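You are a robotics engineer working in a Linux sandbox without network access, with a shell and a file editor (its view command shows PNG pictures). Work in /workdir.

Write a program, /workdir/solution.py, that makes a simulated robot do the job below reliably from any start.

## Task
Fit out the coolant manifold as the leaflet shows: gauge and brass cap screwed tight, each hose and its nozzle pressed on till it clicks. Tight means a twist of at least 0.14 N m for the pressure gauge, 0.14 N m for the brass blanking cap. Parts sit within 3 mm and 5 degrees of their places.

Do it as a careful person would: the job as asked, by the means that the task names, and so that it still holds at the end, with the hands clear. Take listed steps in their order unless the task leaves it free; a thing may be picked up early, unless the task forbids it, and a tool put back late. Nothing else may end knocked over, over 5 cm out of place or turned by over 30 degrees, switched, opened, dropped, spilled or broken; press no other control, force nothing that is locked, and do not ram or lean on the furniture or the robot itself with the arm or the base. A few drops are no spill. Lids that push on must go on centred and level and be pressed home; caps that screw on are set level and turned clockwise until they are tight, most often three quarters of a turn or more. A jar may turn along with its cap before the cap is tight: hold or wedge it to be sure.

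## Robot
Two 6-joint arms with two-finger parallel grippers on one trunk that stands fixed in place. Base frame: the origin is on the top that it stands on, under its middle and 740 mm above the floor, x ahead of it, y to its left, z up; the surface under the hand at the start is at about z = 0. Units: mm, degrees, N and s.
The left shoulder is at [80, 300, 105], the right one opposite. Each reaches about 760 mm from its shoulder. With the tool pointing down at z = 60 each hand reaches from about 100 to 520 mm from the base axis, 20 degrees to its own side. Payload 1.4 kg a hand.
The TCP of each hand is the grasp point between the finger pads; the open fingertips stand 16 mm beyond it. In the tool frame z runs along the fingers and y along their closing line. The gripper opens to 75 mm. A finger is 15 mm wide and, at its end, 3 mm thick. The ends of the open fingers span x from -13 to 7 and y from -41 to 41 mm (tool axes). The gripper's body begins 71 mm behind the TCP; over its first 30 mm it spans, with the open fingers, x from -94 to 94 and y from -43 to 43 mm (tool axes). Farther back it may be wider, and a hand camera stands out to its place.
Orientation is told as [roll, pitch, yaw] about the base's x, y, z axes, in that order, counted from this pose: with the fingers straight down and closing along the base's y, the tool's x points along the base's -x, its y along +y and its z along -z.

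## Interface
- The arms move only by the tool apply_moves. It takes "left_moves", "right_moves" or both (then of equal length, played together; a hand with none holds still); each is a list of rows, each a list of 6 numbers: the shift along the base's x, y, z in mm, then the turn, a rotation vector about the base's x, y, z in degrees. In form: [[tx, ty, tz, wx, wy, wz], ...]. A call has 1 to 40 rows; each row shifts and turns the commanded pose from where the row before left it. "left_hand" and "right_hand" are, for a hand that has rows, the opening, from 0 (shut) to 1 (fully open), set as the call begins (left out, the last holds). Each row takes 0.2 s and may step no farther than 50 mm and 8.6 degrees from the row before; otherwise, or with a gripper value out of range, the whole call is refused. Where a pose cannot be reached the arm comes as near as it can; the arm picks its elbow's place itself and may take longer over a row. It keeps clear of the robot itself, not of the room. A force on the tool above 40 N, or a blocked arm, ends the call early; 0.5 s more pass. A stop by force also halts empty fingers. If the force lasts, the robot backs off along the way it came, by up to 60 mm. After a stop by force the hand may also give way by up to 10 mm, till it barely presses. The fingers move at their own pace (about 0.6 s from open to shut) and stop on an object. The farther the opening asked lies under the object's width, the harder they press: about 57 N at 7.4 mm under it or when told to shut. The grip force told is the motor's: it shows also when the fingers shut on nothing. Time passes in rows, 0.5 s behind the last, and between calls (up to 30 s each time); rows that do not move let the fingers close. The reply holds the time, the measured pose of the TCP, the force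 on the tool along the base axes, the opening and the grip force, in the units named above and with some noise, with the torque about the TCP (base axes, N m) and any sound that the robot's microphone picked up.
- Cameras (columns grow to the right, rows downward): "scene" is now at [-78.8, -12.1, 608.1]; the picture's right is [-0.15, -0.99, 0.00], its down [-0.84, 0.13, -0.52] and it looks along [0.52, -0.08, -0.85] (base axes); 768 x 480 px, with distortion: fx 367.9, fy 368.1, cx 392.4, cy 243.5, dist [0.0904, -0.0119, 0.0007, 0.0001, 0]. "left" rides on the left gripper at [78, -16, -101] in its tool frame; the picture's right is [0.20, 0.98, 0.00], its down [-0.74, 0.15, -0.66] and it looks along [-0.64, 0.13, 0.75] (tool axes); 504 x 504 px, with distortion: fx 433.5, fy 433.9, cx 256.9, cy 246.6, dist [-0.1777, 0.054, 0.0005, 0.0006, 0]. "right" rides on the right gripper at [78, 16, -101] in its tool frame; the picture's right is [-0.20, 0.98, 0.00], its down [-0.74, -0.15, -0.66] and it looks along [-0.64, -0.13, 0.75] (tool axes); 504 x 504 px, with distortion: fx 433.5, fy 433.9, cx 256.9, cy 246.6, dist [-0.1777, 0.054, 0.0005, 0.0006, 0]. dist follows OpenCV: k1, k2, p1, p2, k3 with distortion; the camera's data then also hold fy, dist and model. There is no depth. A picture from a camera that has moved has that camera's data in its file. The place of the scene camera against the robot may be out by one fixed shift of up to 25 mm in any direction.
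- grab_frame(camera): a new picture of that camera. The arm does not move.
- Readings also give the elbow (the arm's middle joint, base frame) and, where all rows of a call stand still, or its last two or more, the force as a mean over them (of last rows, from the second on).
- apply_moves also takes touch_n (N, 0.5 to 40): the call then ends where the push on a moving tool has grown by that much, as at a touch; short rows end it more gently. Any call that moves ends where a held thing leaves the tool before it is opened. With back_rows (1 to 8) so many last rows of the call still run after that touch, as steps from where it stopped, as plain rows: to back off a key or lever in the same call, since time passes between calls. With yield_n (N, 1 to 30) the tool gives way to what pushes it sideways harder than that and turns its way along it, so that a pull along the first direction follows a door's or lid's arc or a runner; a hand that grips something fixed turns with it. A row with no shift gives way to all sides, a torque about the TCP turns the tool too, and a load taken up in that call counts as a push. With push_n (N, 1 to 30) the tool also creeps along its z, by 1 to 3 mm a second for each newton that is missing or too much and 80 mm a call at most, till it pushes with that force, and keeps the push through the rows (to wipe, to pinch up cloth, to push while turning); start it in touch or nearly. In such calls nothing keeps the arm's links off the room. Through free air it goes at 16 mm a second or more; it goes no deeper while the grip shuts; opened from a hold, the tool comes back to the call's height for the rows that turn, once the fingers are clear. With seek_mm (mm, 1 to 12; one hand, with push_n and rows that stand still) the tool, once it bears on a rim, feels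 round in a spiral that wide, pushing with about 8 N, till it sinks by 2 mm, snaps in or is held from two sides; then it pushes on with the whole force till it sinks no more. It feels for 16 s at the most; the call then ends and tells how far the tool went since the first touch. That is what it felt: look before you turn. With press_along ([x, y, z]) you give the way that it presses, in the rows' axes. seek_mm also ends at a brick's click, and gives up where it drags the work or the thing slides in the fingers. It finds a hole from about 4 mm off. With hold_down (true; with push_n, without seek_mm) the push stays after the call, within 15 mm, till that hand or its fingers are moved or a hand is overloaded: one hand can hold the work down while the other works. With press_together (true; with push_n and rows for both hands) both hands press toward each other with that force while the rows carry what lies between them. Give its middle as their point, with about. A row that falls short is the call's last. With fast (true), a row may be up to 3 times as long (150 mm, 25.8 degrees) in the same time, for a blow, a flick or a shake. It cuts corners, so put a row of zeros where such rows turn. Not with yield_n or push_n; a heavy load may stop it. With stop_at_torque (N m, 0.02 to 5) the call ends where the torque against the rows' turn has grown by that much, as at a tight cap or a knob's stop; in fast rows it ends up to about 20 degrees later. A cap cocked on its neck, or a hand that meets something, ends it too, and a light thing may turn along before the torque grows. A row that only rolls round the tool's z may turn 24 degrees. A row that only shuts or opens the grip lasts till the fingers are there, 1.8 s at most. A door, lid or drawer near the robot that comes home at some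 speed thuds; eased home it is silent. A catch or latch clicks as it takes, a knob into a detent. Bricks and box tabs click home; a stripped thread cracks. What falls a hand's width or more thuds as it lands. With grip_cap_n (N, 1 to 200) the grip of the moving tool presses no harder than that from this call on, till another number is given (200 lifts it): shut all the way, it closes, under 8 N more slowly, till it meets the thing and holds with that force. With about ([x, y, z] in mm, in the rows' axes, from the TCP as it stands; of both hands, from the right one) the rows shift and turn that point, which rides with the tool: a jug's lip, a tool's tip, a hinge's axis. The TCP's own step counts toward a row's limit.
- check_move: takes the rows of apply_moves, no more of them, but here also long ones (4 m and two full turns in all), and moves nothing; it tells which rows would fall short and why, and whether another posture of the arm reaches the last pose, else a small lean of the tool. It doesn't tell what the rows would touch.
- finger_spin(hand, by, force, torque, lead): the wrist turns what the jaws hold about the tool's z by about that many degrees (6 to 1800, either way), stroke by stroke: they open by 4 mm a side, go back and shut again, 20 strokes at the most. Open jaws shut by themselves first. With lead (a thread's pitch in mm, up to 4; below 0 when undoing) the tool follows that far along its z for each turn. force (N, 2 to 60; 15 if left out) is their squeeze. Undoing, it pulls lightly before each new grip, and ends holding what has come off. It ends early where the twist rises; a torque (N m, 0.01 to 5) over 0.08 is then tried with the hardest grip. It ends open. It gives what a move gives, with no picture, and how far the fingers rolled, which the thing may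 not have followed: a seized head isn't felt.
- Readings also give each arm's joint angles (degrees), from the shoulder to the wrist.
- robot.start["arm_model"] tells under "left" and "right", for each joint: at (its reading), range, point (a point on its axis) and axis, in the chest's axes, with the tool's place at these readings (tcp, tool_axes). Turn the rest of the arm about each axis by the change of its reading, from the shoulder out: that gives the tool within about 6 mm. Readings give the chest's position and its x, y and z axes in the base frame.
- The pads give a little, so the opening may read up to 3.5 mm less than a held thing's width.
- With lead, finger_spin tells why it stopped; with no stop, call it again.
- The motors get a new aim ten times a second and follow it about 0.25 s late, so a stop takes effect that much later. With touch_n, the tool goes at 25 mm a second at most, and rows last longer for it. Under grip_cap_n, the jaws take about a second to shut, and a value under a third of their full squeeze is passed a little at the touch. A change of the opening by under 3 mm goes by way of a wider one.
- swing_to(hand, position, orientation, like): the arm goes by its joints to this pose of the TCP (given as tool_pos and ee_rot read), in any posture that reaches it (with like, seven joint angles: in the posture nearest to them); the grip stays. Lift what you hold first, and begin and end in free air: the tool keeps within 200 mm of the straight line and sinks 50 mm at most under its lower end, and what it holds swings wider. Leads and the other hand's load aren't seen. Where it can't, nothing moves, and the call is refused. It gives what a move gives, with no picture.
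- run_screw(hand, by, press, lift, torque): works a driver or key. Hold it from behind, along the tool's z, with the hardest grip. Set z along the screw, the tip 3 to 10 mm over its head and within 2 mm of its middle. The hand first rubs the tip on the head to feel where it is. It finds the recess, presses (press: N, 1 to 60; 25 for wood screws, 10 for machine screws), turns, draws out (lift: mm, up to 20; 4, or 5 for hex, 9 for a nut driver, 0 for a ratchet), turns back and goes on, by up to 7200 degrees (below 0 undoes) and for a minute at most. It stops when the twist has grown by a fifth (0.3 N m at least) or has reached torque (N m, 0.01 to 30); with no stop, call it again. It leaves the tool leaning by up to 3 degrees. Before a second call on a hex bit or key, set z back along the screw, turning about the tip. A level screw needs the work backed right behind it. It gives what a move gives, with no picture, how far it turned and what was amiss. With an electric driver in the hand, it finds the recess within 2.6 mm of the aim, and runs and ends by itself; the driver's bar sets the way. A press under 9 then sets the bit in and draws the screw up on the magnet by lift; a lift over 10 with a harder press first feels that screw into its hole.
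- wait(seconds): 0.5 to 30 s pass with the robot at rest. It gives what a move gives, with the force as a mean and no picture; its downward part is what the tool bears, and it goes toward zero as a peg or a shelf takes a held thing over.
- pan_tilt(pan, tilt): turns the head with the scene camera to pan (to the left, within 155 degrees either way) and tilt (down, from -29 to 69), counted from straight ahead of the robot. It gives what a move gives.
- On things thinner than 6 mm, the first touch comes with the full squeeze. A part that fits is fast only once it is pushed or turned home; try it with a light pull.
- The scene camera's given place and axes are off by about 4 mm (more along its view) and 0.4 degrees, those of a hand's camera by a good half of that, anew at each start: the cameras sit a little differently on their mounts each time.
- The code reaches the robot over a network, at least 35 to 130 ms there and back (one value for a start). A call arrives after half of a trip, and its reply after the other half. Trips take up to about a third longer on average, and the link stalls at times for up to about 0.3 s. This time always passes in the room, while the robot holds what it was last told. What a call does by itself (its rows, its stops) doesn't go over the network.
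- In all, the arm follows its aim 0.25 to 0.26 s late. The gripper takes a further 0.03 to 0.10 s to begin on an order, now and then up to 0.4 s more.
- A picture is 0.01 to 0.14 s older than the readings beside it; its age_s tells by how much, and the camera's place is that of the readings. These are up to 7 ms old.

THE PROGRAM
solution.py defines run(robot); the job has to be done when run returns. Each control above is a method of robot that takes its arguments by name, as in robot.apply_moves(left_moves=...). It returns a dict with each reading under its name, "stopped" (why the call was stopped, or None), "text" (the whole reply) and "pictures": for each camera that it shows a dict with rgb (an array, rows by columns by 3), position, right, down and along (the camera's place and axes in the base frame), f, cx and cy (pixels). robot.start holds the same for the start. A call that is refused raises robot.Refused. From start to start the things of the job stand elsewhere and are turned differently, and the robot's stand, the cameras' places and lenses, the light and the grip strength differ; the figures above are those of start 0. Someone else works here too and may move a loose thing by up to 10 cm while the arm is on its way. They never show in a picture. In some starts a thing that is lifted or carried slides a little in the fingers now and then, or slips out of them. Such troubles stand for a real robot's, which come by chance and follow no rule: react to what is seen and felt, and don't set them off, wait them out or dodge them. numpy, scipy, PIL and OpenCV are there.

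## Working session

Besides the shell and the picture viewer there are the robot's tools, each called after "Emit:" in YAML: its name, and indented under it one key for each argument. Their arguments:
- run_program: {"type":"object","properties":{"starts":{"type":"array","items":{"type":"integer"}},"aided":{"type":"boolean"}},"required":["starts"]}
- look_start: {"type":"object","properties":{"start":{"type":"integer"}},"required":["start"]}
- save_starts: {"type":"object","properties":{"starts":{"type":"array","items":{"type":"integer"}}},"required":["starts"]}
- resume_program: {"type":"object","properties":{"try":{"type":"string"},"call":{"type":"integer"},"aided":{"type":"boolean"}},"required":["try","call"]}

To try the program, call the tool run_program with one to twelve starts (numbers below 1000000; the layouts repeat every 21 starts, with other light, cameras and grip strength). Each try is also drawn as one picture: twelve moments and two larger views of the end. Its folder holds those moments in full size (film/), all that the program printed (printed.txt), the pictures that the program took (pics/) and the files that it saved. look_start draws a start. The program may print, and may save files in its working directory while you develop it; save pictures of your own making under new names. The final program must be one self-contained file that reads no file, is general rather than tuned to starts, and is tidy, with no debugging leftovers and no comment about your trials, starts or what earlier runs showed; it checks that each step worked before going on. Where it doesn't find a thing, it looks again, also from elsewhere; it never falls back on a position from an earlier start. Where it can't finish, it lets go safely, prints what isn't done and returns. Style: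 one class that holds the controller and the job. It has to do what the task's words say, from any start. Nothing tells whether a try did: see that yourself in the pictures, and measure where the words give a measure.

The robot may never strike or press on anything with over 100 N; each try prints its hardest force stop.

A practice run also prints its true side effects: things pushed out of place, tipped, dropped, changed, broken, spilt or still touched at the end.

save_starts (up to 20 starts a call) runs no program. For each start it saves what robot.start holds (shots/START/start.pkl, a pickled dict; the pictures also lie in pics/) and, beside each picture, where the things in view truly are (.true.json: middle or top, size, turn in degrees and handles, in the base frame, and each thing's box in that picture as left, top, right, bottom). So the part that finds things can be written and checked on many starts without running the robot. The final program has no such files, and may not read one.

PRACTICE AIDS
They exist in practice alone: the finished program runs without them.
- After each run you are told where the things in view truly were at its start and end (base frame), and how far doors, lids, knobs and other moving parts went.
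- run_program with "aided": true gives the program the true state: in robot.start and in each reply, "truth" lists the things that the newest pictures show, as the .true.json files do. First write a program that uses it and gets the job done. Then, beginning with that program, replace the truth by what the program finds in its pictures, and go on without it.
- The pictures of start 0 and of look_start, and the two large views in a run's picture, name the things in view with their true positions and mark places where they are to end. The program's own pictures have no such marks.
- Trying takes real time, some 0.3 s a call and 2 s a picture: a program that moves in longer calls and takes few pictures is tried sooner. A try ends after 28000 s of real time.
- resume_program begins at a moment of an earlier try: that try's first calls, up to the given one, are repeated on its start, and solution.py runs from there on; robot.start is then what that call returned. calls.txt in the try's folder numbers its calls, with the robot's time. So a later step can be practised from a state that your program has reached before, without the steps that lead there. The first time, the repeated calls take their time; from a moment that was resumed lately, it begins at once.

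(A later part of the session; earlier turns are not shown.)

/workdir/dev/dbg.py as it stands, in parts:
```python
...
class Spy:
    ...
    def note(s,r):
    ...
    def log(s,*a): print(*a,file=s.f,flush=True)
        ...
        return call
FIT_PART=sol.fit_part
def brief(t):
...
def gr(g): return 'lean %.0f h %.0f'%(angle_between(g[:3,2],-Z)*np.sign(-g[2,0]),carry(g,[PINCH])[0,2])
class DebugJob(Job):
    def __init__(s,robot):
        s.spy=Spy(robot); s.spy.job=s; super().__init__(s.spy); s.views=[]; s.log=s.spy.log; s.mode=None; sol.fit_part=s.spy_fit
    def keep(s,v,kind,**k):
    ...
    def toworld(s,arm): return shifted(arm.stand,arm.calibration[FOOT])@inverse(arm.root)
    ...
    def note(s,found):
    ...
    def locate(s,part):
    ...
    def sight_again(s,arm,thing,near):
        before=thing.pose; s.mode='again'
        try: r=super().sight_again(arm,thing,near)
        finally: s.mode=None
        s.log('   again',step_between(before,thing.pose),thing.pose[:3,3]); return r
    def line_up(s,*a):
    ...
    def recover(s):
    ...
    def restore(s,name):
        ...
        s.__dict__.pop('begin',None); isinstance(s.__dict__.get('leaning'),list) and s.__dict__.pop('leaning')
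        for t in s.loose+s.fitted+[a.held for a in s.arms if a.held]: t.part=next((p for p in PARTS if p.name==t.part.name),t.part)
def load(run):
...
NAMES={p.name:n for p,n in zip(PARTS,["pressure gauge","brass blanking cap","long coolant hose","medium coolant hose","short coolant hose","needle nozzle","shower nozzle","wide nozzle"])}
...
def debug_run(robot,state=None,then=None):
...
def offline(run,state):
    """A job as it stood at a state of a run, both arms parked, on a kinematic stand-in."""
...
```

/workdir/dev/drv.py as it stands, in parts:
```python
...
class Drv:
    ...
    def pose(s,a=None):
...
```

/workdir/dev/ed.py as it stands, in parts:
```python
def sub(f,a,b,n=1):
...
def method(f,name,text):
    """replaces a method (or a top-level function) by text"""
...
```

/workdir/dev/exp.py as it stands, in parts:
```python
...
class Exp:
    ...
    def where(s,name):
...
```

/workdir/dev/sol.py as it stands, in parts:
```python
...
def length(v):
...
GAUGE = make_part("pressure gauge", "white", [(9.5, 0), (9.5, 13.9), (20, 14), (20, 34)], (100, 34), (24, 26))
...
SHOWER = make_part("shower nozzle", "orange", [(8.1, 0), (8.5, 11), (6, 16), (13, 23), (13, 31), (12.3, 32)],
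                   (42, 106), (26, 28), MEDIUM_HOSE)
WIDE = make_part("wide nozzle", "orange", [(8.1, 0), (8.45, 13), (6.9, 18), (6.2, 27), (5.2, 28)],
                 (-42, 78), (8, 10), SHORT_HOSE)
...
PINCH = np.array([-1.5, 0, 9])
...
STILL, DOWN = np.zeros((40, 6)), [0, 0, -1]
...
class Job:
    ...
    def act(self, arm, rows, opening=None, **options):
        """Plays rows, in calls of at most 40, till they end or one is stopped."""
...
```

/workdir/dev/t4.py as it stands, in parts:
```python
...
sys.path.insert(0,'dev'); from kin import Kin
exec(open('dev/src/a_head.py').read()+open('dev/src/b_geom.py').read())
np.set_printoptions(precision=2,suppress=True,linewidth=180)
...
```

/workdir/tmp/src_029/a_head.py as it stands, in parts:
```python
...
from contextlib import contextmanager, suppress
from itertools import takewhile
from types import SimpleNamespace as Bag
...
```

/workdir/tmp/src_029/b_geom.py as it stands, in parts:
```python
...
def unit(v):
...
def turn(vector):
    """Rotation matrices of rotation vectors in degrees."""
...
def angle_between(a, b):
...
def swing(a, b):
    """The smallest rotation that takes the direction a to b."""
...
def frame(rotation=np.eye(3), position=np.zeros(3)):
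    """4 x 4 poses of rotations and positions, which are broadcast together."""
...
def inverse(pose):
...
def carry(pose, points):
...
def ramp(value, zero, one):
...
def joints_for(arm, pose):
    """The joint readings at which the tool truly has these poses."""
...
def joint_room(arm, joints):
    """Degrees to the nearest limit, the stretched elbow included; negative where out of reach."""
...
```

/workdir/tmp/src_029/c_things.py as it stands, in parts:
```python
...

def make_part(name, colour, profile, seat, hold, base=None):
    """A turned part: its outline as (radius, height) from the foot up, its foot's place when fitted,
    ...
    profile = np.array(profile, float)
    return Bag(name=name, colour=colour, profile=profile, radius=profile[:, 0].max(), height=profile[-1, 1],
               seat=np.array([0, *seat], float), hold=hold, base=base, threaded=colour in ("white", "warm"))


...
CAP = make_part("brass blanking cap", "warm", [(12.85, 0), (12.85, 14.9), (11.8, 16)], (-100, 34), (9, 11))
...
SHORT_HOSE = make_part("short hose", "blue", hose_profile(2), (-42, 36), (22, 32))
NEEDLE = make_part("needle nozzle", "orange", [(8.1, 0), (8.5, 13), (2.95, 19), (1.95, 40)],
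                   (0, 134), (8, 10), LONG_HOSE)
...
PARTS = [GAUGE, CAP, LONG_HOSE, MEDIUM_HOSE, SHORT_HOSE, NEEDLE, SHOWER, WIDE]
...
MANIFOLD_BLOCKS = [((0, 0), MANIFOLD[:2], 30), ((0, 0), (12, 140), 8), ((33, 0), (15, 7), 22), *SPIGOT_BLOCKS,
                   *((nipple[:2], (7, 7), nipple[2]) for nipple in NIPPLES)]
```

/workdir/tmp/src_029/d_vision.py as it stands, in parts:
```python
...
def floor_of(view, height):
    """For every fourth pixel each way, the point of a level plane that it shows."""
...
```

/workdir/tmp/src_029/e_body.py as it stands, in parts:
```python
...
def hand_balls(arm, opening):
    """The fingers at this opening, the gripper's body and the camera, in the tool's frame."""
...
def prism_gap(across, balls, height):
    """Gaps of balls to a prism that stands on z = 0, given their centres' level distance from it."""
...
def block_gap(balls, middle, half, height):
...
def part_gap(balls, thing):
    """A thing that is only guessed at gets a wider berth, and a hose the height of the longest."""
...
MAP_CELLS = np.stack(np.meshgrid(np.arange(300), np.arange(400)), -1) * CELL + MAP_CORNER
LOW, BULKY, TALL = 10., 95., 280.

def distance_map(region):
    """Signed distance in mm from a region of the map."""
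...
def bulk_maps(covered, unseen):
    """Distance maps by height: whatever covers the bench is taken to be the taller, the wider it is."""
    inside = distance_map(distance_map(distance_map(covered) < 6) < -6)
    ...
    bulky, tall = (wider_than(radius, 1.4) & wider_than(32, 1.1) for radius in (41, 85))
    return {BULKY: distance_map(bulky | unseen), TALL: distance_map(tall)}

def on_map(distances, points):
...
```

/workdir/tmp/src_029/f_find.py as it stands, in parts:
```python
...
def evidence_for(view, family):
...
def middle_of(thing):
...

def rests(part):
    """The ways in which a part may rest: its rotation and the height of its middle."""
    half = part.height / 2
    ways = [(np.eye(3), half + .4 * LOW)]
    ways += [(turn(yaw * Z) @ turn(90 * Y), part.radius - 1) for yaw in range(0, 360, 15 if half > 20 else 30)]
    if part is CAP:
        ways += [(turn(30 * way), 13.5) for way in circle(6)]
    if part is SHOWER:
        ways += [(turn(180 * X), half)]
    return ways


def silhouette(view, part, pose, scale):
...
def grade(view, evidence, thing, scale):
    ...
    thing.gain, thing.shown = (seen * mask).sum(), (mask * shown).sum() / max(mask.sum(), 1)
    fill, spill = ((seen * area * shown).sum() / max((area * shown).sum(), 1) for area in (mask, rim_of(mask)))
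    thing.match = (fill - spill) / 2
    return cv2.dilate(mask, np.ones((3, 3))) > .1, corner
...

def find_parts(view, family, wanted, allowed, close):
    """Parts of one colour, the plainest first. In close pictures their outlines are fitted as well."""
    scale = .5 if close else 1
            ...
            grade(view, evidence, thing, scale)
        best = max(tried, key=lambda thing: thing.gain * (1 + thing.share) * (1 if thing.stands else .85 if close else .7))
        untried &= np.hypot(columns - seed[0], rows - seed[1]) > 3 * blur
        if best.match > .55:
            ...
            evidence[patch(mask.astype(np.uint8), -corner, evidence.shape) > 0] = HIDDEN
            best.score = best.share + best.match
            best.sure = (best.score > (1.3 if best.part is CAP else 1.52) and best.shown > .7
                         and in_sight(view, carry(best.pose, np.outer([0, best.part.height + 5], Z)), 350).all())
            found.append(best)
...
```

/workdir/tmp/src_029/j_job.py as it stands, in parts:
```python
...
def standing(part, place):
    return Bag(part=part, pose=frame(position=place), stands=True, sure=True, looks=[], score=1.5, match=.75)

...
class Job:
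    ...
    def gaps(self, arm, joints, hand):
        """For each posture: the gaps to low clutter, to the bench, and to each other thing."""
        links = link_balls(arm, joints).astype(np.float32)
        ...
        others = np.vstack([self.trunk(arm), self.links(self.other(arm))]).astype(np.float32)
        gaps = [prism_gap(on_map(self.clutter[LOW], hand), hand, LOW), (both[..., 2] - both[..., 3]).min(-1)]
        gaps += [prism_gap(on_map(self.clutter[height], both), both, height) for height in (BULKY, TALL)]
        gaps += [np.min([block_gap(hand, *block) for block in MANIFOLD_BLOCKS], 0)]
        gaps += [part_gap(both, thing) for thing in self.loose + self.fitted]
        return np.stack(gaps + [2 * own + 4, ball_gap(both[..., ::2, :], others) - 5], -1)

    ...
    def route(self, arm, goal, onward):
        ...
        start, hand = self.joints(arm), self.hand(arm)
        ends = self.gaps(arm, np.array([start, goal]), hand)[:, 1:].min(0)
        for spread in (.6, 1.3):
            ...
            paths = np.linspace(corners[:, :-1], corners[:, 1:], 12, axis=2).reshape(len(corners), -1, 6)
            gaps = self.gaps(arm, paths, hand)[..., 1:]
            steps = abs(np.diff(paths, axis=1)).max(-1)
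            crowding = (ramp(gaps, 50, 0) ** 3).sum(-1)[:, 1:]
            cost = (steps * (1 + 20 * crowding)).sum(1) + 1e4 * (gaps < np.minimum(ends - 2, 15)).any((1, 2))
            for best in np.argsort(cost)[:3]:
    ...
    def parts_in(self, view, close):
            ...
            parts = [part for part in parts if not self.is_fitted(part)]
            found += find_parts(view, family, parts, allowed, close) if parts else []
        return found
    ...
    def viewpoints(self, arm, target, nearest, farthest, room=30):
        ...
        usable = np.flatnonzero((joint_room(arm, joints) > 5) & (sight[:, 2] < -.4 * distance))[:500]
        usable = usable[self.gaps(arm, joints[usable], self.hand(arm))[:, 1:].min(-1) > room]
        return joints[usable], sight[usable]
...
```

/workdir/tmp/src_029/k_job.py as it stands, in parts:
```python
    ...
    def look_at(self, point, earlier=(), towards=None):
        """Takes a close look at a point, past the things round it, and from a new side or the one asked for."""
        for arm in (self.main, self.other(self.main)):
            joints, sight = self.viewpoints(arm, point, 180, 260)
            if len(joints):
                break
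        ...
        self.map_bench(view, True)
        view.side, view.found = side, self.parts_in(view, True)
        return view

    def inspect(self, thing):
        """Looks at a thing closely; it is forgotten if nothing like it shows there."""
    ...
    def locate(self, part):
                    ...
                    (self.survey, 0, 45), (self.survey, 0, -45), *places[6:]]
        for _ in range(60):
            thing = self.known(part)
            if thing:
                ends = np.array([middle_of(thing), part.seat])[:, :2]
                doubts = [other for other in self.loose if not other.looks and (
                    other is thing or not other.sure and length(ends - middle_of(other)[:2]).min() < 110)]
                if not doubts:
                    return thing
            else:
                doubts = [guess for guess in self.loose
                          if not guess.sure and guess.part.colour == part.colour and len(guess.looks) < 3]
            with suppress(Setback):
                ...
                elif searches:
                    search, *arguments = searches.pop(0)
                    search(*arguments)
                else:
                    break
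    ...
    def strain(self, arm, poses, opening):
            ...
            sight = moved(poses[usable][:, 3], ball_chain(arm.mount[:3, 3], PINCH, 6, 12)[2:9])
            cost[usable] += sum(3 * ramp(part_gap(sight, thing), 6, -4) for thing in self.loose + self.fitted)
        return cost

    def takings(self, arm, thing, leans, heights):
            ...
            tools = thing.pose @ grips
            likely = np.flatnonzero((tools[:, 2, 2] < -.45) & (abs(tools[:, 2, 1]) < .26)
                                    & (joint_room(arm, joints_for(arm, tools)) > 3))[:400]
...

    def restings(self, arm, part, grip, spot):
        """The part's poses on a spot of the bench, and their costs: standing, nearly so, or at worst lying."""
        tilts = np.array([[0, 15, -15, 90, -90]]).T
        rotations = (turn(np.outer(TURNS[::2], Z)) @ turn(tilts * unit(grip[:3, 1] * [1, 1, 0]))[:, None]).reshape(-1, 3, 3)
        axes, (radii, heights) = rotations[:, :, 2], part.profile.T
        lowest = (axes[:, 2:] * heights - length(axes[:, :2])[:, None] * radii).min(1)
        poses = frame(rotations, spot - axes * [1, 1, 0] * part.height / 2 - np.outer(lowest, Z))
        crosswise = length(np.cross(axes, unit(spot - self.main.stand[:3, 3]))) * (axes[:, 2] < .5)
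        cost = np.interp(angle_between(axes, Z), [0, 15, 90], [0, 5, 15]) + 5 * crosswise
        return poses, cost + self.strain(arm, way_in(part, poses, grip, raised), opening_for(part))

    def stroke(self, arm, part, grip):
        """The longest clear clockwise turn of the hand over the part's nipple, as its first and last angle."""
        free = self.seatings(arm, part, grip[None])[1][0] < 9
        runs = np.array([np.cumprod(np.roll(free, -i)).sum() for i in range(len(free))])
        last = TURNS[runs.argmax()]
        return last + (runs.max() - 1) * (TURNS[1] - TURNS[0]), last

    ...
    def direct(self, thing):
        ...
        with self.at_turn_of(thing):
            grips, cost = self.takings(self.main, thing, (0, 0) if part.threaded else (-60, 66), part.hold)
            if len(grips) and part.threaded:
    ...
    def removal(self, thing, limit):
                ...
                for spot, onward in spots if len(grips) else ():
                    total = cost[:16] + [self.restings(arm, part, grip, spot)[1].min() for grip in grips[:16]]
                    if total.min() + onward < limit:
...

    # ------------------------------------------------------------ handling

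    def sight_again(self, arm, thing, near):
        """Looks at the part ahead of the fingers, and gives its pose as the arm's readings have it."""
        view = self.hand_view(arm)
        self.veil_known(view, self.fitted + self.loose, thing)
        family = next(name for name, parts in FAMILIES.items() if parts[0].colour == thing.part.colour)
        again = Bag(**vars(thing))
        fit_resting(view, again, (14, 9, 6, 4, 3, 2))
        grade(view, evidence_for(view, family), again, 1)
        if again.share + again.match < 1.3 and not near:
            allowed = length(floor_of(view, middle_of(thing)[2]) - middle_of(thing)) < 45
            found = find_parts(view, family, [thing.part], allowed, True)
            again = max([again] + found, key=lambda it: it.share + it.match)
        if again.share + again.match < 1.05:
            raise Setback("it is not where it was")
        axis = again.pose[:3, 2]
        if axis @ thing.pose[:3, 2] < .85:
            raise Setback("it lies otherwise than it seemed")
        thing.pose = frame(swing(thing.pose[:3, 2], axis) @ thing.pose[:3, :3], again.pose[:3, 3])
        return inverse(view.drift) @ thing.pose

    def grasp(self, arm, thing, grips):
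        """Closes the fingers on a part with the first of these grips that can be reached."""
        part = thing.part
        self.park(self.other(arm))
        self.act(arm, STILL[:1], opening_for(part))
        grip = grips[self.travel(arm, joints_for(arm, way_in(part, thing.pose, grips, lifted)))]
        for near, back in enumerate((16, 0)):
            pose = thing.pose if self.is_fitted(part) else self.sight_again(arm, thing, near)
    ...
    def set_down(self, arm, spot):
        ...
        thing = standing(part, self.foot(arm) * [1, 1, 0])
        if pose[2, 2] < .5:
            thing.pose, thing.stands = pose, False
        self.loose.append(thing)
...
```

```bash
cd /workdir/dev; sed -n 88,90p ../runs/029_start14/log.txt | cut -c1-250; cat > t30.py <<'E'
from dbg import *
j=offline('029_start14','st100'); print([brief(t) for t in j.loose])
t=[x for x in j.loose if x.part is GAUGE][0]; part=GAUGE; t.sure=True
for arm in j.arms:
    r=np.random.default_rng(1); n=20000
    heading,lean,height,short=r.uniform([-180,-75,24,0],[180,75,26,4],(n,4)).T
    grips=frame(tool_rotation(heading,lean),np.outer(height,Z))@frame(position=-PINCH-np.outer(short,Z))
    W=way_in(part,t.pose,grips,lifted); q=joints_for(arm,W); room=joint_room(arm,q).min(-1)
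    ok=np.flatnonzero(room>3)[:3000]; print(arm.side,(room>3).sum())
    if not len(ok): continue
    g=j.gaps(arm,q[ok],hand_balls(arm,opening_for(part))*[1,1,1,1.15]).min(-2); worst=g[:,1:].min(-1); print((worst>.5).sum())
    for i in np.argsort(-worst)[:4]: print('  ','hd %.0f lean %.0f h %.0f room %.0f'%(heading[ok[i]],lean[ok[i]],height[ok[i]],room[ok[i]]),g[i])
    gr_,c=j.takings(arm,t,(-60,66),part.hold); print('takings',c[:5])
    for g in gr_[:4]: print(gr(g),j.restings(arm,part,g,np.array([-154,89,0.]))[1].min())
E
python3 t30.py
```

```text
   found pres(101,27|0.9) pres~90(-37,210|1.1) WIDE(-90,102|1.7) SHOR(84,59|1.8) long^(27,192|1.9) medi^(-20,218|1.9)
   loose medi(-15,216|0.8) need(-118,1|0.7) BRAS(-171,-110|1.8) LONG^(28,191|1.8) SHOW(-56,-98|1.7) PRES(92,-43|1.9) SHOR(84,59|1.8) WIDE(-90,102|1.7)
DIRECT PRES(92,-43|1.9) 0 cost 100.0  0.6s
['medi(-15,216|0.8)', 'need(-118,1|0.7)', 'BRAS(-171,-110|1.8)', 'LONG^(28,191|1.8)', 'SHOW(-56,-98|1.7)', 'PRES(92,-43|1.9)', 'SHOR(84,59|1.8)', 'WIDE(-162,185|1.5)']
left 722
0
   hd -31 lean 54 h 26 room 7 [ 19.4   1.3  28.4  19.7  -0.   86.5  17.6 140.4 107.5  76.8   8.8  27.2 145.9 561.  151.1]
   hd -30 lean 55 h 25 room 6 [ 16.5  -1.6  27.5  19.4  -0.4  84.9  15.5 137.4 106.6  75.4   8.7  27.1 147.6 561.  149.8]
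   hd -33 lean 55 h 25 room 12 [ 19.1  -1.7  27.1  19.   -2.8  85.   22.9 145.6 101.7  77.2   8.7  25.2 142.5 565.9 156.8]
   hd -30 lean 56 h 24 room 11 [ 19.   -3.1  30.   22.6   1.1  87.   15.3 137.7 104.9  74.6   8.8  26.5 145.2 565.2 150.2]
takings [19.5]
lean 54 h 28 2.286934282898874
right 8441
83
   hd 2 lean 45 h 26 room 36 [  9.   18.3  32.2  21.7  16.7 196.3  18.1  98.  175.7  33.6   8.8  55.3 201.5 235.8 244.6]
   hd -6 lean 45 h 25 room 37 [ 10.4  17.9  32.3  19.4  14.7 187.6  15.  115.4 167.3  52.6   8.8  49.3 183.5 258.6 245.4]
   hd 6 lean 44 h 26 room 37 [  8.4  18.2  27.5  15.7  18.2 201.7  28.4  92.5 179.7  23.4   8.8  58.1 215.3 228.1 244.9]
   hd 8 lean 43 h 25 room 38 [  7.9  17.8  24.9  12.7  19.  203.2  32.9  92.9 180.5  21.7   8.8  58.5 219.8 227.6 245.4]
takings [5.  5.  6.9 7.9 8.7]
lean 42 h 26 0.0
lean 43 h 26 0.0
lean 44 h 28 2.345884161157712
lean 41 h 27 1.6956073027042242
```

```bash
cd /workdir/dev; grep "spot PRES" ../runs/029_start14/log.txt | sed -n '1p;5p;9p;13p'; cat > t31.py <<'E'
from dbg import *
j=offline('029_start14','st159'); print([brief(t) for t in j.loose]); part=GAUGE; arm=j.main
j.loose=[t for t in j.loose if t.part is not GAUGE]
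g=frame(tool_rotation(0,0),Z*25)@frame(position=-PINCH)
poses,c=j.seatings(arm,part,g[None]); print(c.round().clip(0,999).astype(int))
q=joints_for(arm,way_in(part,poses,g,raised)); G=j.gaps(arm,q,hand_balls(arm,58)*[1,1,1,1.15]).min(-2)
for i in range(0,36,2): print(i*10,G[i].round().astype(int).tolist())
E
python3 t31.py
```

```text
   spot PRES(-18,-307|1.5) 0 cost 100.0  0.6s
   spot PRES(-30,-308|1.5) 0 cost 100.0  0.6s
   spot PRES(-105,-305|1.5) 0 cost 100.0  0.6s
   spot PRES(-154,89|1.5) 13 cost 1.1 lean 0 h 26 1.5s
['medi(-15,216|0.8)', 'need(-118,1|0.7)', 'LONG^(28,191|1.8)', 'SHOW(-56,-98|1.7)', 'WIDE(-162,185|1.5)', 'BRAS(-224,-111|1.8)', 'PRES(93,-44|1.6)', 'SHOR(-10,-318|1.5)']
[[  5   1   0   4 143 146  11 118   8 138 146 115 116   9   0   1 999 999 999 999 999 999 999 999 999 999 999 999   1   0   1   6 114 119 122  10]]
0 [58, 52, 52, 5, 18, 50, 113, 30, 162, 150, 135, 323, 360, 235]
20 [62, 52, 44, 17, 18, 46, 123, 15, 165, 149, 135, 324, 301, 238]
40 [67, 52, 51, 34, 21, 31, 113, -7, 171, 144, 135, 326, 267, 235]
60 [74, 52, 73, 51, 23, 6, 113, 2, 163, 144, 136, 328, 271, 233]
80 [72, 52, 93, 68, 24, 3, 113, 9, 154, 142, 137, 326, 310, 231]
100 [65, 52, 96, 82, 24, 18, 107, -8, 156, 125, 138, 320, 374, 231]
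120 [60, 52, 94, 89, 23, 0, 105, 10, 167, 113, 139, 326, 415, 231]
140 [57, 52, 92, 62, 21, 12, 104, 28, 162, 115, 139, 333, 381, 233]
160 [57, 52, 81, 41, 18, 37, 92, 34, 162, 118, 140, 333, 342, 233]
180 [57, 52, 74, 30, 18, 48, 78, 39, 156, 112, 140, 333, 317, 223]
200 [60, 52, 75, 32, 19, 51, 74, 50, 137, 121, 139, 332, 317, 226]
220 [66, 52, 86, 49, 21, 60, 86, 60, 124, 137, 139, 322, 333, 241]
240 [73, 52, 90, 54, 23, 72, 74, 42, 125, 144, 139, 313, 319, 242]
260 [72, 52, 92, 37, 24, 50, 78, 35, 130, 144, 138, 318, 333, 243]
280 [64, 52, 80, 22, 24, 38, 92, 37, 122, 147, 137, 316, 372, 244]
300 [58, 52, 58, 9, 23, 38, 104, 52, 130, 154, 136, 313, 422, 244]
320 [57, 52, 46, 0, 21, 52, 105, 41, 149, 154, 136, 322, 431, 244]
340 [57, 52, 46, -2, 19, 57, 107, 35, 162, 147, 135, 322, 431, 236]
```

```bash
cd /workdir/dev; cat > /workdir/tmp/e1.py <<'E'
import sys; sys.path.insert(0,'/workdir/dev')
from ed import *
C,B,F,J,K='src/c_things.py','src/e_body.py','src/f_find.py','src/j_job.py','src/k_job.py'
sub(C,'''def make_part(''','''def falls(profile):
    """For each whole degree of tilt: the height of a part's foot when it touches the bench, and the tilt it falls to."""
    tilts, (radii, heights) = np.arange(181), profile.T
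    sine, cosine = np.sin(np.radians(tilts)), np.cos(np.radians(tilts))
    foot = (np.outer(sine, radii) - np.outer(cosine, heights)).max(1)
    shell = length(np.diff(profile, axis=0)) * (radii[1:] + radii[:-1])
    energy = foot + cosine * np.average((heights[1:] + heights[:-1]) / 2, weights=shell)
    lower = tilts - 1 + np.lib.stride_tricks.sliding_window_view(np.r_[np.inf, energy, np.inf], 3).argmin(1)
    for _ in range(8):
        lower = lower[lower]
    return foot, lower


def make_part(''')
sub(C,'''    return Bag(name=name, colour=colour, profile=profile, radius=profile[:, 0].max(), height=profile[-1, 1],
               seat=np.array([0, *seat], float), hold=hold, base=base, threaded=colour in ("white", "warm"))''','''    foot, falls_to = falls(profile)
    return Bag(name=name, colour=colour, profile=profile, radius=profile[:, 0].max(), height=profile[-1, 1],
               foot=foot, falls_to=falls_to, seat=np.array([0, *seat], float), hold=hold, base=base,
               threaded=colour not in ("blue", "orange"))''')
E
python3 /workdir/tmp/e1.py; sh build.sh; python3 - <<'E'
from sol import *
for p in PARTS:
    v,n=np.unique(p.falls_to,return_counts=True); print(p.name,dict(zip(v.tolist(),n.tolist())))
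E
```

```text
pressure gauge {0: 28, 53: 50, 90: 50, 180: 53}
brass blanking cap {0: 58, 90: 60, 180: 63}
long hose {0: 9, 90: 167, 180: 5}
medium hose {0: 12, 90: 162, 180: 7}
short hose {0: 19, 90: 152, 180: 10}
needle nozzle {0: 30, 103: 146, 180: 5}
shower nozzle {0: 25, 78: 114, 180: 42}
wide nozzle {0: 32, 99: 129, 180: 20}
```

```bash
cd /workdir/dev; cat > /workdir/tmp/e2.py <<'E'
import sys; sys.path.insert(0,'/workdir/dev')
from ed import *
C,B,F,J,K='src/c_things.py','src/e_body.py','src/f_find.py','src/j_job.py','src/k_job.py'
method(F,'rests','''
def rests(part):
    """The ways in which a part may rest: its rotation and the height of its middle. The cap may also be propped up."""
    half = part.height / 2
    tilts = [tilt for tilt in np.flatnonzero(np.bincount(part.falls_to) > 25) if tilt] + [30] * (part is CAP)
    ways = [(np.eye(3), half + .4 * LOW)]
    for tilt in tilts:
        count = (24 if half > 20 else 12) if tilt < 180 else part not in (CAP, GAUGE)
        ways += [(turn(yaw * Z) @ turn(tilt * Y), part.foot[tilt] + half * np.cos(np.radians(tilt)))
                 for yaw in np.linspace(0, 360, count, endpoint=False)]
    return ways
'''.replace("part not in (CAP, GAUGE)","int(part is not CAP and part is not GAUGE)"))
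sub(F,'''def rests(part):''','''def agree(new, old):
    """Whether two close looks show the same, and the earlier one was sure or came from another side."""
    return (new.part is old.part and min(new.score, old.score) > 1.25 and new.pose[:3, 2] @ old.pose[:3, 2] > .96
            and length(middle_of(new) - middle_of(old)) < 5 and (old.sure or angle_between(new.sight, old.sight) > 25))


def rests(part):''')
sub(F,'''    fill, spill = ((seen * area * shown).sum() / max((area * shown).sum(), 1) for area in (mask, rim_of(mask)))
    thing.match = (fill - spill) / 2''','''    thing.fill, spill = ((seen * area * shown).sum() / max((area * shown).sum(), 1) for area in (mask, rim_of(mask)))
    thing.match = (thing.fill - spill) / 2''')
sub(F,'''def find_parts(view, family, wanted, allowed, close):
    """Parts of one colour, the plainest first. In close pictures their outlines are fitted as well."""''','''def merit(thing, known, close):
    """How well a placed part explains a patch of colour; less if it lies, or is known to be elsewhere."""
    elsewhere = any(old.sure and old.part is thing.part and apart(old, thing) > 45 for old in known)
    return thing.gain * (1 + thing.share) * (1 if thing.stands else .85 if close else .7) * (.85 if elsewhere else 1)


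def find_parts(view, family, wanted, allowed, close, known=()):
    """Parts of one colour, the plainest first. In close pictures their outlines are fitted as well."""''')
sub(F,'''        best = max(tried, key=lambda thing: thing.gain * (1 + thing.share) * (1 if thing.stands else .85 if close else .7))
''','''        best = max(tried, key=lambda thing: merit(thing, known, close))
        rival = max((merit(thing, known, close) for thing in tried if thing.part is not best.part), default=0)
''')
sub(F,'''            best.score = best.share + best.match
            best.sure = (best.score > (1.3 if best.part is CAP else 1.52) and best.shown > .7
''','''            best.score, best.sight = best.share + best.match, middle_of(best) - view.pose[:3, 3]
            best.sure = (best.score > (1.3 if best.part is CAP else 1.52) and best.shown > .7
                         and merit(best, known, close) > 1.1 * rival
''')
sub(J,'''find_parts(view, family, parts, allowed, close) if''','''find_parts(view, family, parts, allowed, close, self.loose) if''')
sub(K,'''        view.side, view.found = side, self.parts_in(view, True)
''','''        view.side, view.found = side, self.parts_in(view, True)
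        for new in view.found:
            new.sure = new.sure or any(agree(new, old) for old in self.loose)
''')
# far things
sub(B,'''LOW, BULKY, TALL = 10., 95., 280.''','''LOW, BULKY, FOREIGN, TALL = 10., 95., 110., 280.
WORKPLACE = 370.  # what stands farther from the manifold than this is most likely no part of the job''')
sub(B,'''    """Distance maps by height: whatever covers the bench is taken to be the taller, the wider it is."""''','''    """Distance maps by height: whatever covers the bench is taken to be tall if it is wide or foreign."""''')
sub(B,'''    return {BULKY: distance_map(bulky | unseen), TALL: distance_map(tall)}''','''    foreign = (inside < -6) & (length(MAP_CELLS) > WORKPLACE)
    return {BULKY: distance_map(bulky | unseen), FOREIGN: distance_map(foreign), TALL: distance_map(tall)}''')
sub(J,'''        """For each posture: the gaps to low clutter, to the bench, and to each other thing."""''','''        """For each posture: the gaps to clutter that may be harmless, to the bench, and to each other thing."""''')
sub(J,'''        gaps = [prism_gap(on_map(self.clutter[LOW], hand), hand, LOW), (both[..., 2] - both[..., 3]).min(-1)]
''','''        doubtful = [prism_gap(on_map(self.clutter[height], hand), hand, height) for height in (LOW, FOREIGN)]
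        gaps = [np.minimum(*doubtful), (both[..., 2] - both[..., 3]).min(-1)]
''')
sub(J,'''[2 * own + 4, ball_gap''','''[own + 8, ball_gap''')
sub(J,'''self.gaps(arm, np.array([start, goal]), hand)[:, 1:].min(0)''','''self.gaps(arm, np.array([start, goal]), hand).min(0)''')
sub(J,'''            gaps = self.gaps(arm, paths, hand)[..., 1:]
''','''            gaps = self.gaps(arm, paths, hand)
''')
sub(J,'''1e4 * (gaps < np.minimum(ends - 2, 15)).any((1, 2))''','''1e4 * (gaps < np.minimum(ends - 2, 15))[..., 1:].any((1, 2))''')
sub(J,'''self.hand(arm))[:, 1:].min(-1) > room]''','''self.hand(arm)).min(-1) > room]''')
sub(K,'''        for arm in (self.main, self.other(self.main)):
            joints, sight = self.viewpoints(arm, point, 180, 260)
''','''        for arm, back in product((self.main, self.other(self.main)), (0, 70)):
            joints, sight = self.viewpoints(arm, point, 180 + back, 260 + back)
''')
sub('src/a_head.py','import takewhile','import product, takewhile')
sub(K,'''        for _ in range(60):
            thing = self.known(part)''','''        reach = WORKPLACE - 30
        for _ in range(60):
            thing = self.known(part)''')
sub(K,'''                doubts = [guess for guess in self.loose
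                          if not guess.sure and guess.part.colour == part.colour and len(guess.looks) < 3]''','''                doubts = [guess for guess in self.loose if not guess.sure and guess.part.colour == part.colour
                          and len(guess.looks) < 3 and length(middle_of(guess)) < reach]''')
sub(K,'''                    search, *arguments = searches.pop(0)
''','''                    search, *arguments = searches.pop(0)
                    reach += 10
''')
# grips
sub(K,'''(abs(tools[:, 2, 1]) < .26)''','''(abs(tools[:, 2, 1]) < .5)''')
sub(K,'''(0, 0) if part.threaded else (-60, 66), part.hold)''','''(0, 0) if part.threaded else (-85, 85), part.hold)''')
sub(K,'''            cost[usable] += sum(3 * ramp(part_gap(sight, thing), 6, -4) for thing in self.loose + self.fitted)
''','''            blind = [part_gap(sight, thing) for thing in self.loose + self.fitted] + [block_gap(sight, *MANIFOLD_BLOCKS[0])]
            cost[usable] += 4 * ramp(np.array(blind), 6, -4).sum(0)
''')
method(K,'restings','''
    def restings(self, arm, part, grip, spot):
        """Poses in which the part may be let go on a spot of the bench, and their costs: least if it will stand."""
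        tilts = np.arange(-180, 180, 6)
        rotations = turn(np.outer(tilts, unit(grip[:3, 1] * [1, 1, 0])))
        rest = part.falls_to[abs(tilts)]
        tipping = np.where(rest > 0, 45, np.sum(part.falls_to == 0))
        cost = 14 * ((abs(tilts) - rest) / tipping) ** 2 + (15 + rest / 6) * (rest > 0)
        usable = ((rotations @ grip[:3, 2])[:, 2] < -.5) & (part.falls_to[(abs(tilts) * 1.15).clip(max=180).astype(int)] == rest)
        chosen = best_first(np.arange(len(tilts)), cost + BARRED * ~usable)[:6]
        rotations = turn(np.outer(TURNS[::2], Z)) @ rotations[chosen, None]
        axes = rotations[..., 2]
        poses = frame(rotations, spot - axes * [1, 1, 0] * part.height / 2 + part.foot[abs(tilts[chosen]), None, None] * Z)
        crosswise = length(np.cross(axes, unit(spot - self.main.stand[:3, 3]))) * (rest[chosen, None] > 0)
        cost = cost[chosen, None] + 5 * crosswise + self.strain(arm, way_in(part, poses, grip, raised), opening_for(part))
        return poses.reshape(-1, 4, 4), cost.ravel()
''')
sub(K,'''[self.restings(arm, part, grip, spot)[1].min() for grip in grips[:16]]''','''[self.restings(arm, part, grip, spot)[1].min(initial=BARRED) for grip in grips[:16]]''')
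sub(K,'''        if pose[2, 2] < .5:
            thing.pose''','''        if part.falls_to[int(angle_between(pose[:3, 2], Z))]:
            thing.pose''')
method(K,'sight_again','''
    def sight_again(self, arm, thing, near):
        """Looks at the part ahead of the fingers, and gives its pose as the arm's readings have it.

        Where the picture is not plain, it can only nudge what the earlier look has told.
        """
        view = self.hand_view(arm)
        self.veil_known(view, self.fitted + self.loose, thing)
        family = next(name for name, parts in FAMILIES.items() if parts[0].colour == thing.part.colour)
        evidence, again = evidence_for(view, family), Bag(**vars(thing))
        fit_resting(view, again, (14, 9, 6, 4, 3, 2))
        grade(view, evidence, again, 1)
        if again.share + again.match < 1.3 and not near:
            allowed = length(floor_of(view, middle_of(thing)[2]) - middle_of(thing)) < 45
            found = find_parts(view, family, [thing.part], allowed, True)
            again = max([again] + found, key=lambda it: it.share + it.match)
        if again.share + again.match < 1.25 or again.shown < .65:
            again.pose = fit_part(view, thing.part, thing.pose, (.6, .6, .2, .3, .3, .3), (6, 4, 3, 2)).pose
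            grade(view, evidence, again, 1)
            if again.shown > .15 and again.fill < 0:
                raise Setback("it is not where it was")
        axis = again.pose[:3, 2]
        if axis @ thing.pose[:3, 2] < .85:
            raise Setback("it lies otherwise than it seemed")
        thing.pose = frame(swing(thing.pose[:3, 2], axis) @ thing.pose[:3, :3], again.pose[:3, 3])
        return inverse(view.drift) @ thing.pose
''')
sub(K,'''    # ------------------------------------------------------------ handling
''','''    def hindrances(self, thing):
        """The loose parts round a part and its seat; first those without which it could be taken."""
        loose, ends, ranks = self.loose, np.array([middle_of(thing), thing.part.seat]), []
        for other in loose:
            distance = length(ends - middle_of(other)).min()
            if other.sure and other is not thing and distance < 130:
                self.loose = [it for it in loose if it is not other]
                ranks.append((self.direct(thing)[1] >= BARRED and not self.removal(thing, BARRED), distance, other))
                self.loose = loose
        return [rank[2] for rank in sorted(ranks, key=lambda rank: rank[:2])]

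    # ------------------------------------------------------------ handling
''')
sub(K,'''            ends = np.array([middle_of(thing), part.seat])
            for other in sorted(self.loose, key=lambda it: length(ends - middle_of(it)).min()):
                if not move and other.sure and other is not thing and length(ends - middle_of(other)).min() < 130:
                    move = self.removal(other, BARRED)
''','''            for other in () if move else self.hindrances(thing):
                move = move or self.removal(other, BARRED)
''')
sub(J,'''looks=[], score=1.5, match=.75)''','''looks=[], score=1.5, match=.75, sight=-Z)''')
sub('dbg.py','''        try: r=super().sight_again(arm,thing,near)
        finally: s.mode=None
        s.log('   again',''','''        s.grades=[]
        try: r=super().sight_again(arm,thing,near)
        finally: s.mode=None; s.log('   grades',*[s.grades[i] for i in sorted({0,len(s.grades)-1})])
        s.log('   again',''')
sub('dbg.py','''sol.fit_part=s.spy_fit''','''sol.fit_part=s.spy_fit; sol.grade=s.spy_grade; s.grades=[]
    def spy_grade(s,view,ev,t,scale):
        r=GRADE(view,ev,t,scale)
        if s.mode=='again' and scale==1: s.grades.append('share %.2f match %.2f shown %.2f fill %.2f |'%(t.share,t.match,t.shown,t.fill))
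        return r''')
sub('dbg.py','FIT_PART=sol.fit_part','FIT_PART=sol.fit_part; GRADE=sol.grade')
sub('dbg.py','''        for t in s.loose+s.fitted+[''','''        if FOREIGN not in s.clutter: s.clutter.update(bulk_maps(s.covered,s.unseen))
        for t in s.loose: t.__dict__.setdefault('sight',-Z)
        for t in s.loose+s.fitted+[''')
E
python3 /workdir/tmp/e2.py; sh build.sh; cat > t32.py <<'E'
from dbg import *
def show(run,st,part):
    j=offline(run,st); t=[x for x in j.loose if x.part is part]; t=max(t,key=lambda x:x.score); t.sure=True
    L=j.log; j.log=lambda *a: L(*a) if 'spot' not in a[0] else None
    print('#####',run,st,[t.part.name[:4] for t in j.fitted]); g,c=j.direct(t)
    if c>15: j.removal(t,c-8)
if __name__=='__main__':
    show('028_start12','st454',CAP); show('028_start13','st434',NEEDLE); show('028_start13','st267',NEEDLE); show('029_start14','st441',CAP); show('029_start17','st509',NEEDLE); show('028_start19','st504',SHORT_HOSE); show('028_start19','st205',CAP)
E
python3 t32.py
```

```text
##### 028_start12 st454 ['pres']
DIRECT BRAS~24(13,-136|1.3) 0 cost 100.0  0.0s
REMOVAL BRAS~24(13,-136|1.3) right 2 lean 37 h 13 to [  18.3 -289.9    0. ] 4.5s
##### 028_start13 st434 ['pres', 'bras']
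DIRECT NEED~89(-134,65|1.5) 6 cost 8.0 lean 69 h 10 0.3s
##### 028_start13 st267 ['pres', 'bras']
DIRECT NEED~90(-134,34|1.5) 7 cost 9.9 lean -77 h 9 0.9s
##### 029_start14 st441 ['pres']
DIRECT BRAS(-224,-110|1.7) 0 cost 100.0  0.5s
REMOVAL BRAS(-224,-110|1.7) right 3 lean -20 h 15 to [-105.4 -334.     0. ] 4.5s
##### 029_start17 st509 ['pres', 'bras', 'long', 'medi', 'shor']
DIRECT NEED(69,62|1.9) 2 cost 17.6 lean 33 h 12 0.9s
REMOVAL NEED(69,62|1.9) left 10 lean 38 h 37 to [-179.5  103.2    0. ] 8.7s
##### 028_start19 st504 ['pres', 'bras', 'long', 'medi']
DIRECT SHOR~90(-56,-75|1.8) 3 cost 12.7 lean -65 h 30 0.9s
##### 028_start19 st205 ['pres']
DIRECT BRAS(38,49|1.7) 0 cost 100.0  0.6s
REMOVAL BRAS(38,49|1.7) right 3 lean 8 h 13 to [-133.5   41.2    0. ] 5.2s
```

```bash
cd /workdir/dev; cat > tip.py <<'E'
from dbg import *
def tip(j,part,tilt,least=0):
    """practice only: lets a part go at this tilt over a free spot"""
    arm=j.main; t=j.locate(part); g,c=j.takings(arm,t,(25,45),part.hold)
    if not len(g): g,c=j.takings(arm,t,(-60,60),part.hold)
    j.pick(arm,t,g); grip=inverse(arm.held.pose); r=np.random.default_rng(1)
    spots=list(j.free_spots(np.array([-120,0,0.]))); n=6000
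    sp=np.array(spots)[r.integers(0,len(spots),n)]; h=least+r.uniform(0,1,n)**2*200
    R=turn(np.outer(r.uniform(0,360,n),Z))@turn(np.outer(r.choice([-tilt,tilt],n),unit(grip[:3,1]*[1,1,0])))
    P=frame(R,sp+np.outer(h+part.foot[tilt]+3,Z)); T=P@grip; q=joints_for(arm,T); ok=np.flatnonzero(joint_room(arm,q)>5)
    ok=ok[j.gaps(arm,q[ok],j.hand(arm)+[0,0,0,0]).min(-1)>3]; ok=ok[np.argsort(h[ok])]
    i=ok[j.travel(arm,q[ok])]; j.log('TIP',part.name,tilt,'from',h[i],'at',sp[i])
    j.act(arm,STILL[:2],opening_for(part)); arm.held=None; j.glide(arm,j.tool(arm)@frame(position=-50*Z),8,2)
    return sp[i]
def look(j,part):
    j.survey(); t=j.spy.truth[NAMES[part.name]]; c=carry(j.toworld(j.main),[t['centre']])[0]; j.log('TRUE',t,c); j.tag=part.name
    for a in range(0,360,72):
        with suppress(Setback): v=j.look_at(c,towards=turn(a*Z)@X); j.note(v.found)
    j.tag=None; return c
def gather(j):
    j.begin(); k=int(abs(j.robot.start['left_tool_pos'][0])*10)
    for part in (GAUGE,CAP):
        try:
            tip(j,part,TILTS(j,part)); c=look(j,part); j.loose=[t for t in j.loose if apart(t,standing(part,c))>40]+[standing(WIDE if part is CAP else SHOWER,c*[1,1,0])]; j.loose[-1].sure=False
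        except Setback as e: j.log('SETBACK',e); j.recover()
def TILTS(j,part):
    k=int(os.path.basename(os.getcwd()).split('start')[-1]) if 'start' in os.path.basename(os.getcwd()) else int(np.random.default_rng(int(abs(j.robot.start['left_tool_pos'][0])*100)).integers(9))
    return [150,95,60][k%3] if part is GAUGE else [150,95,150][k%3]
E
cat > /workdir/solution.py <<'E'
import sys; sys.path.insert(0,'/workdir/dev')
from tip import *
def run(robot): print(os.getcwd()); debug_run(robot,then=gather)
E
```

```text
(no output)
```

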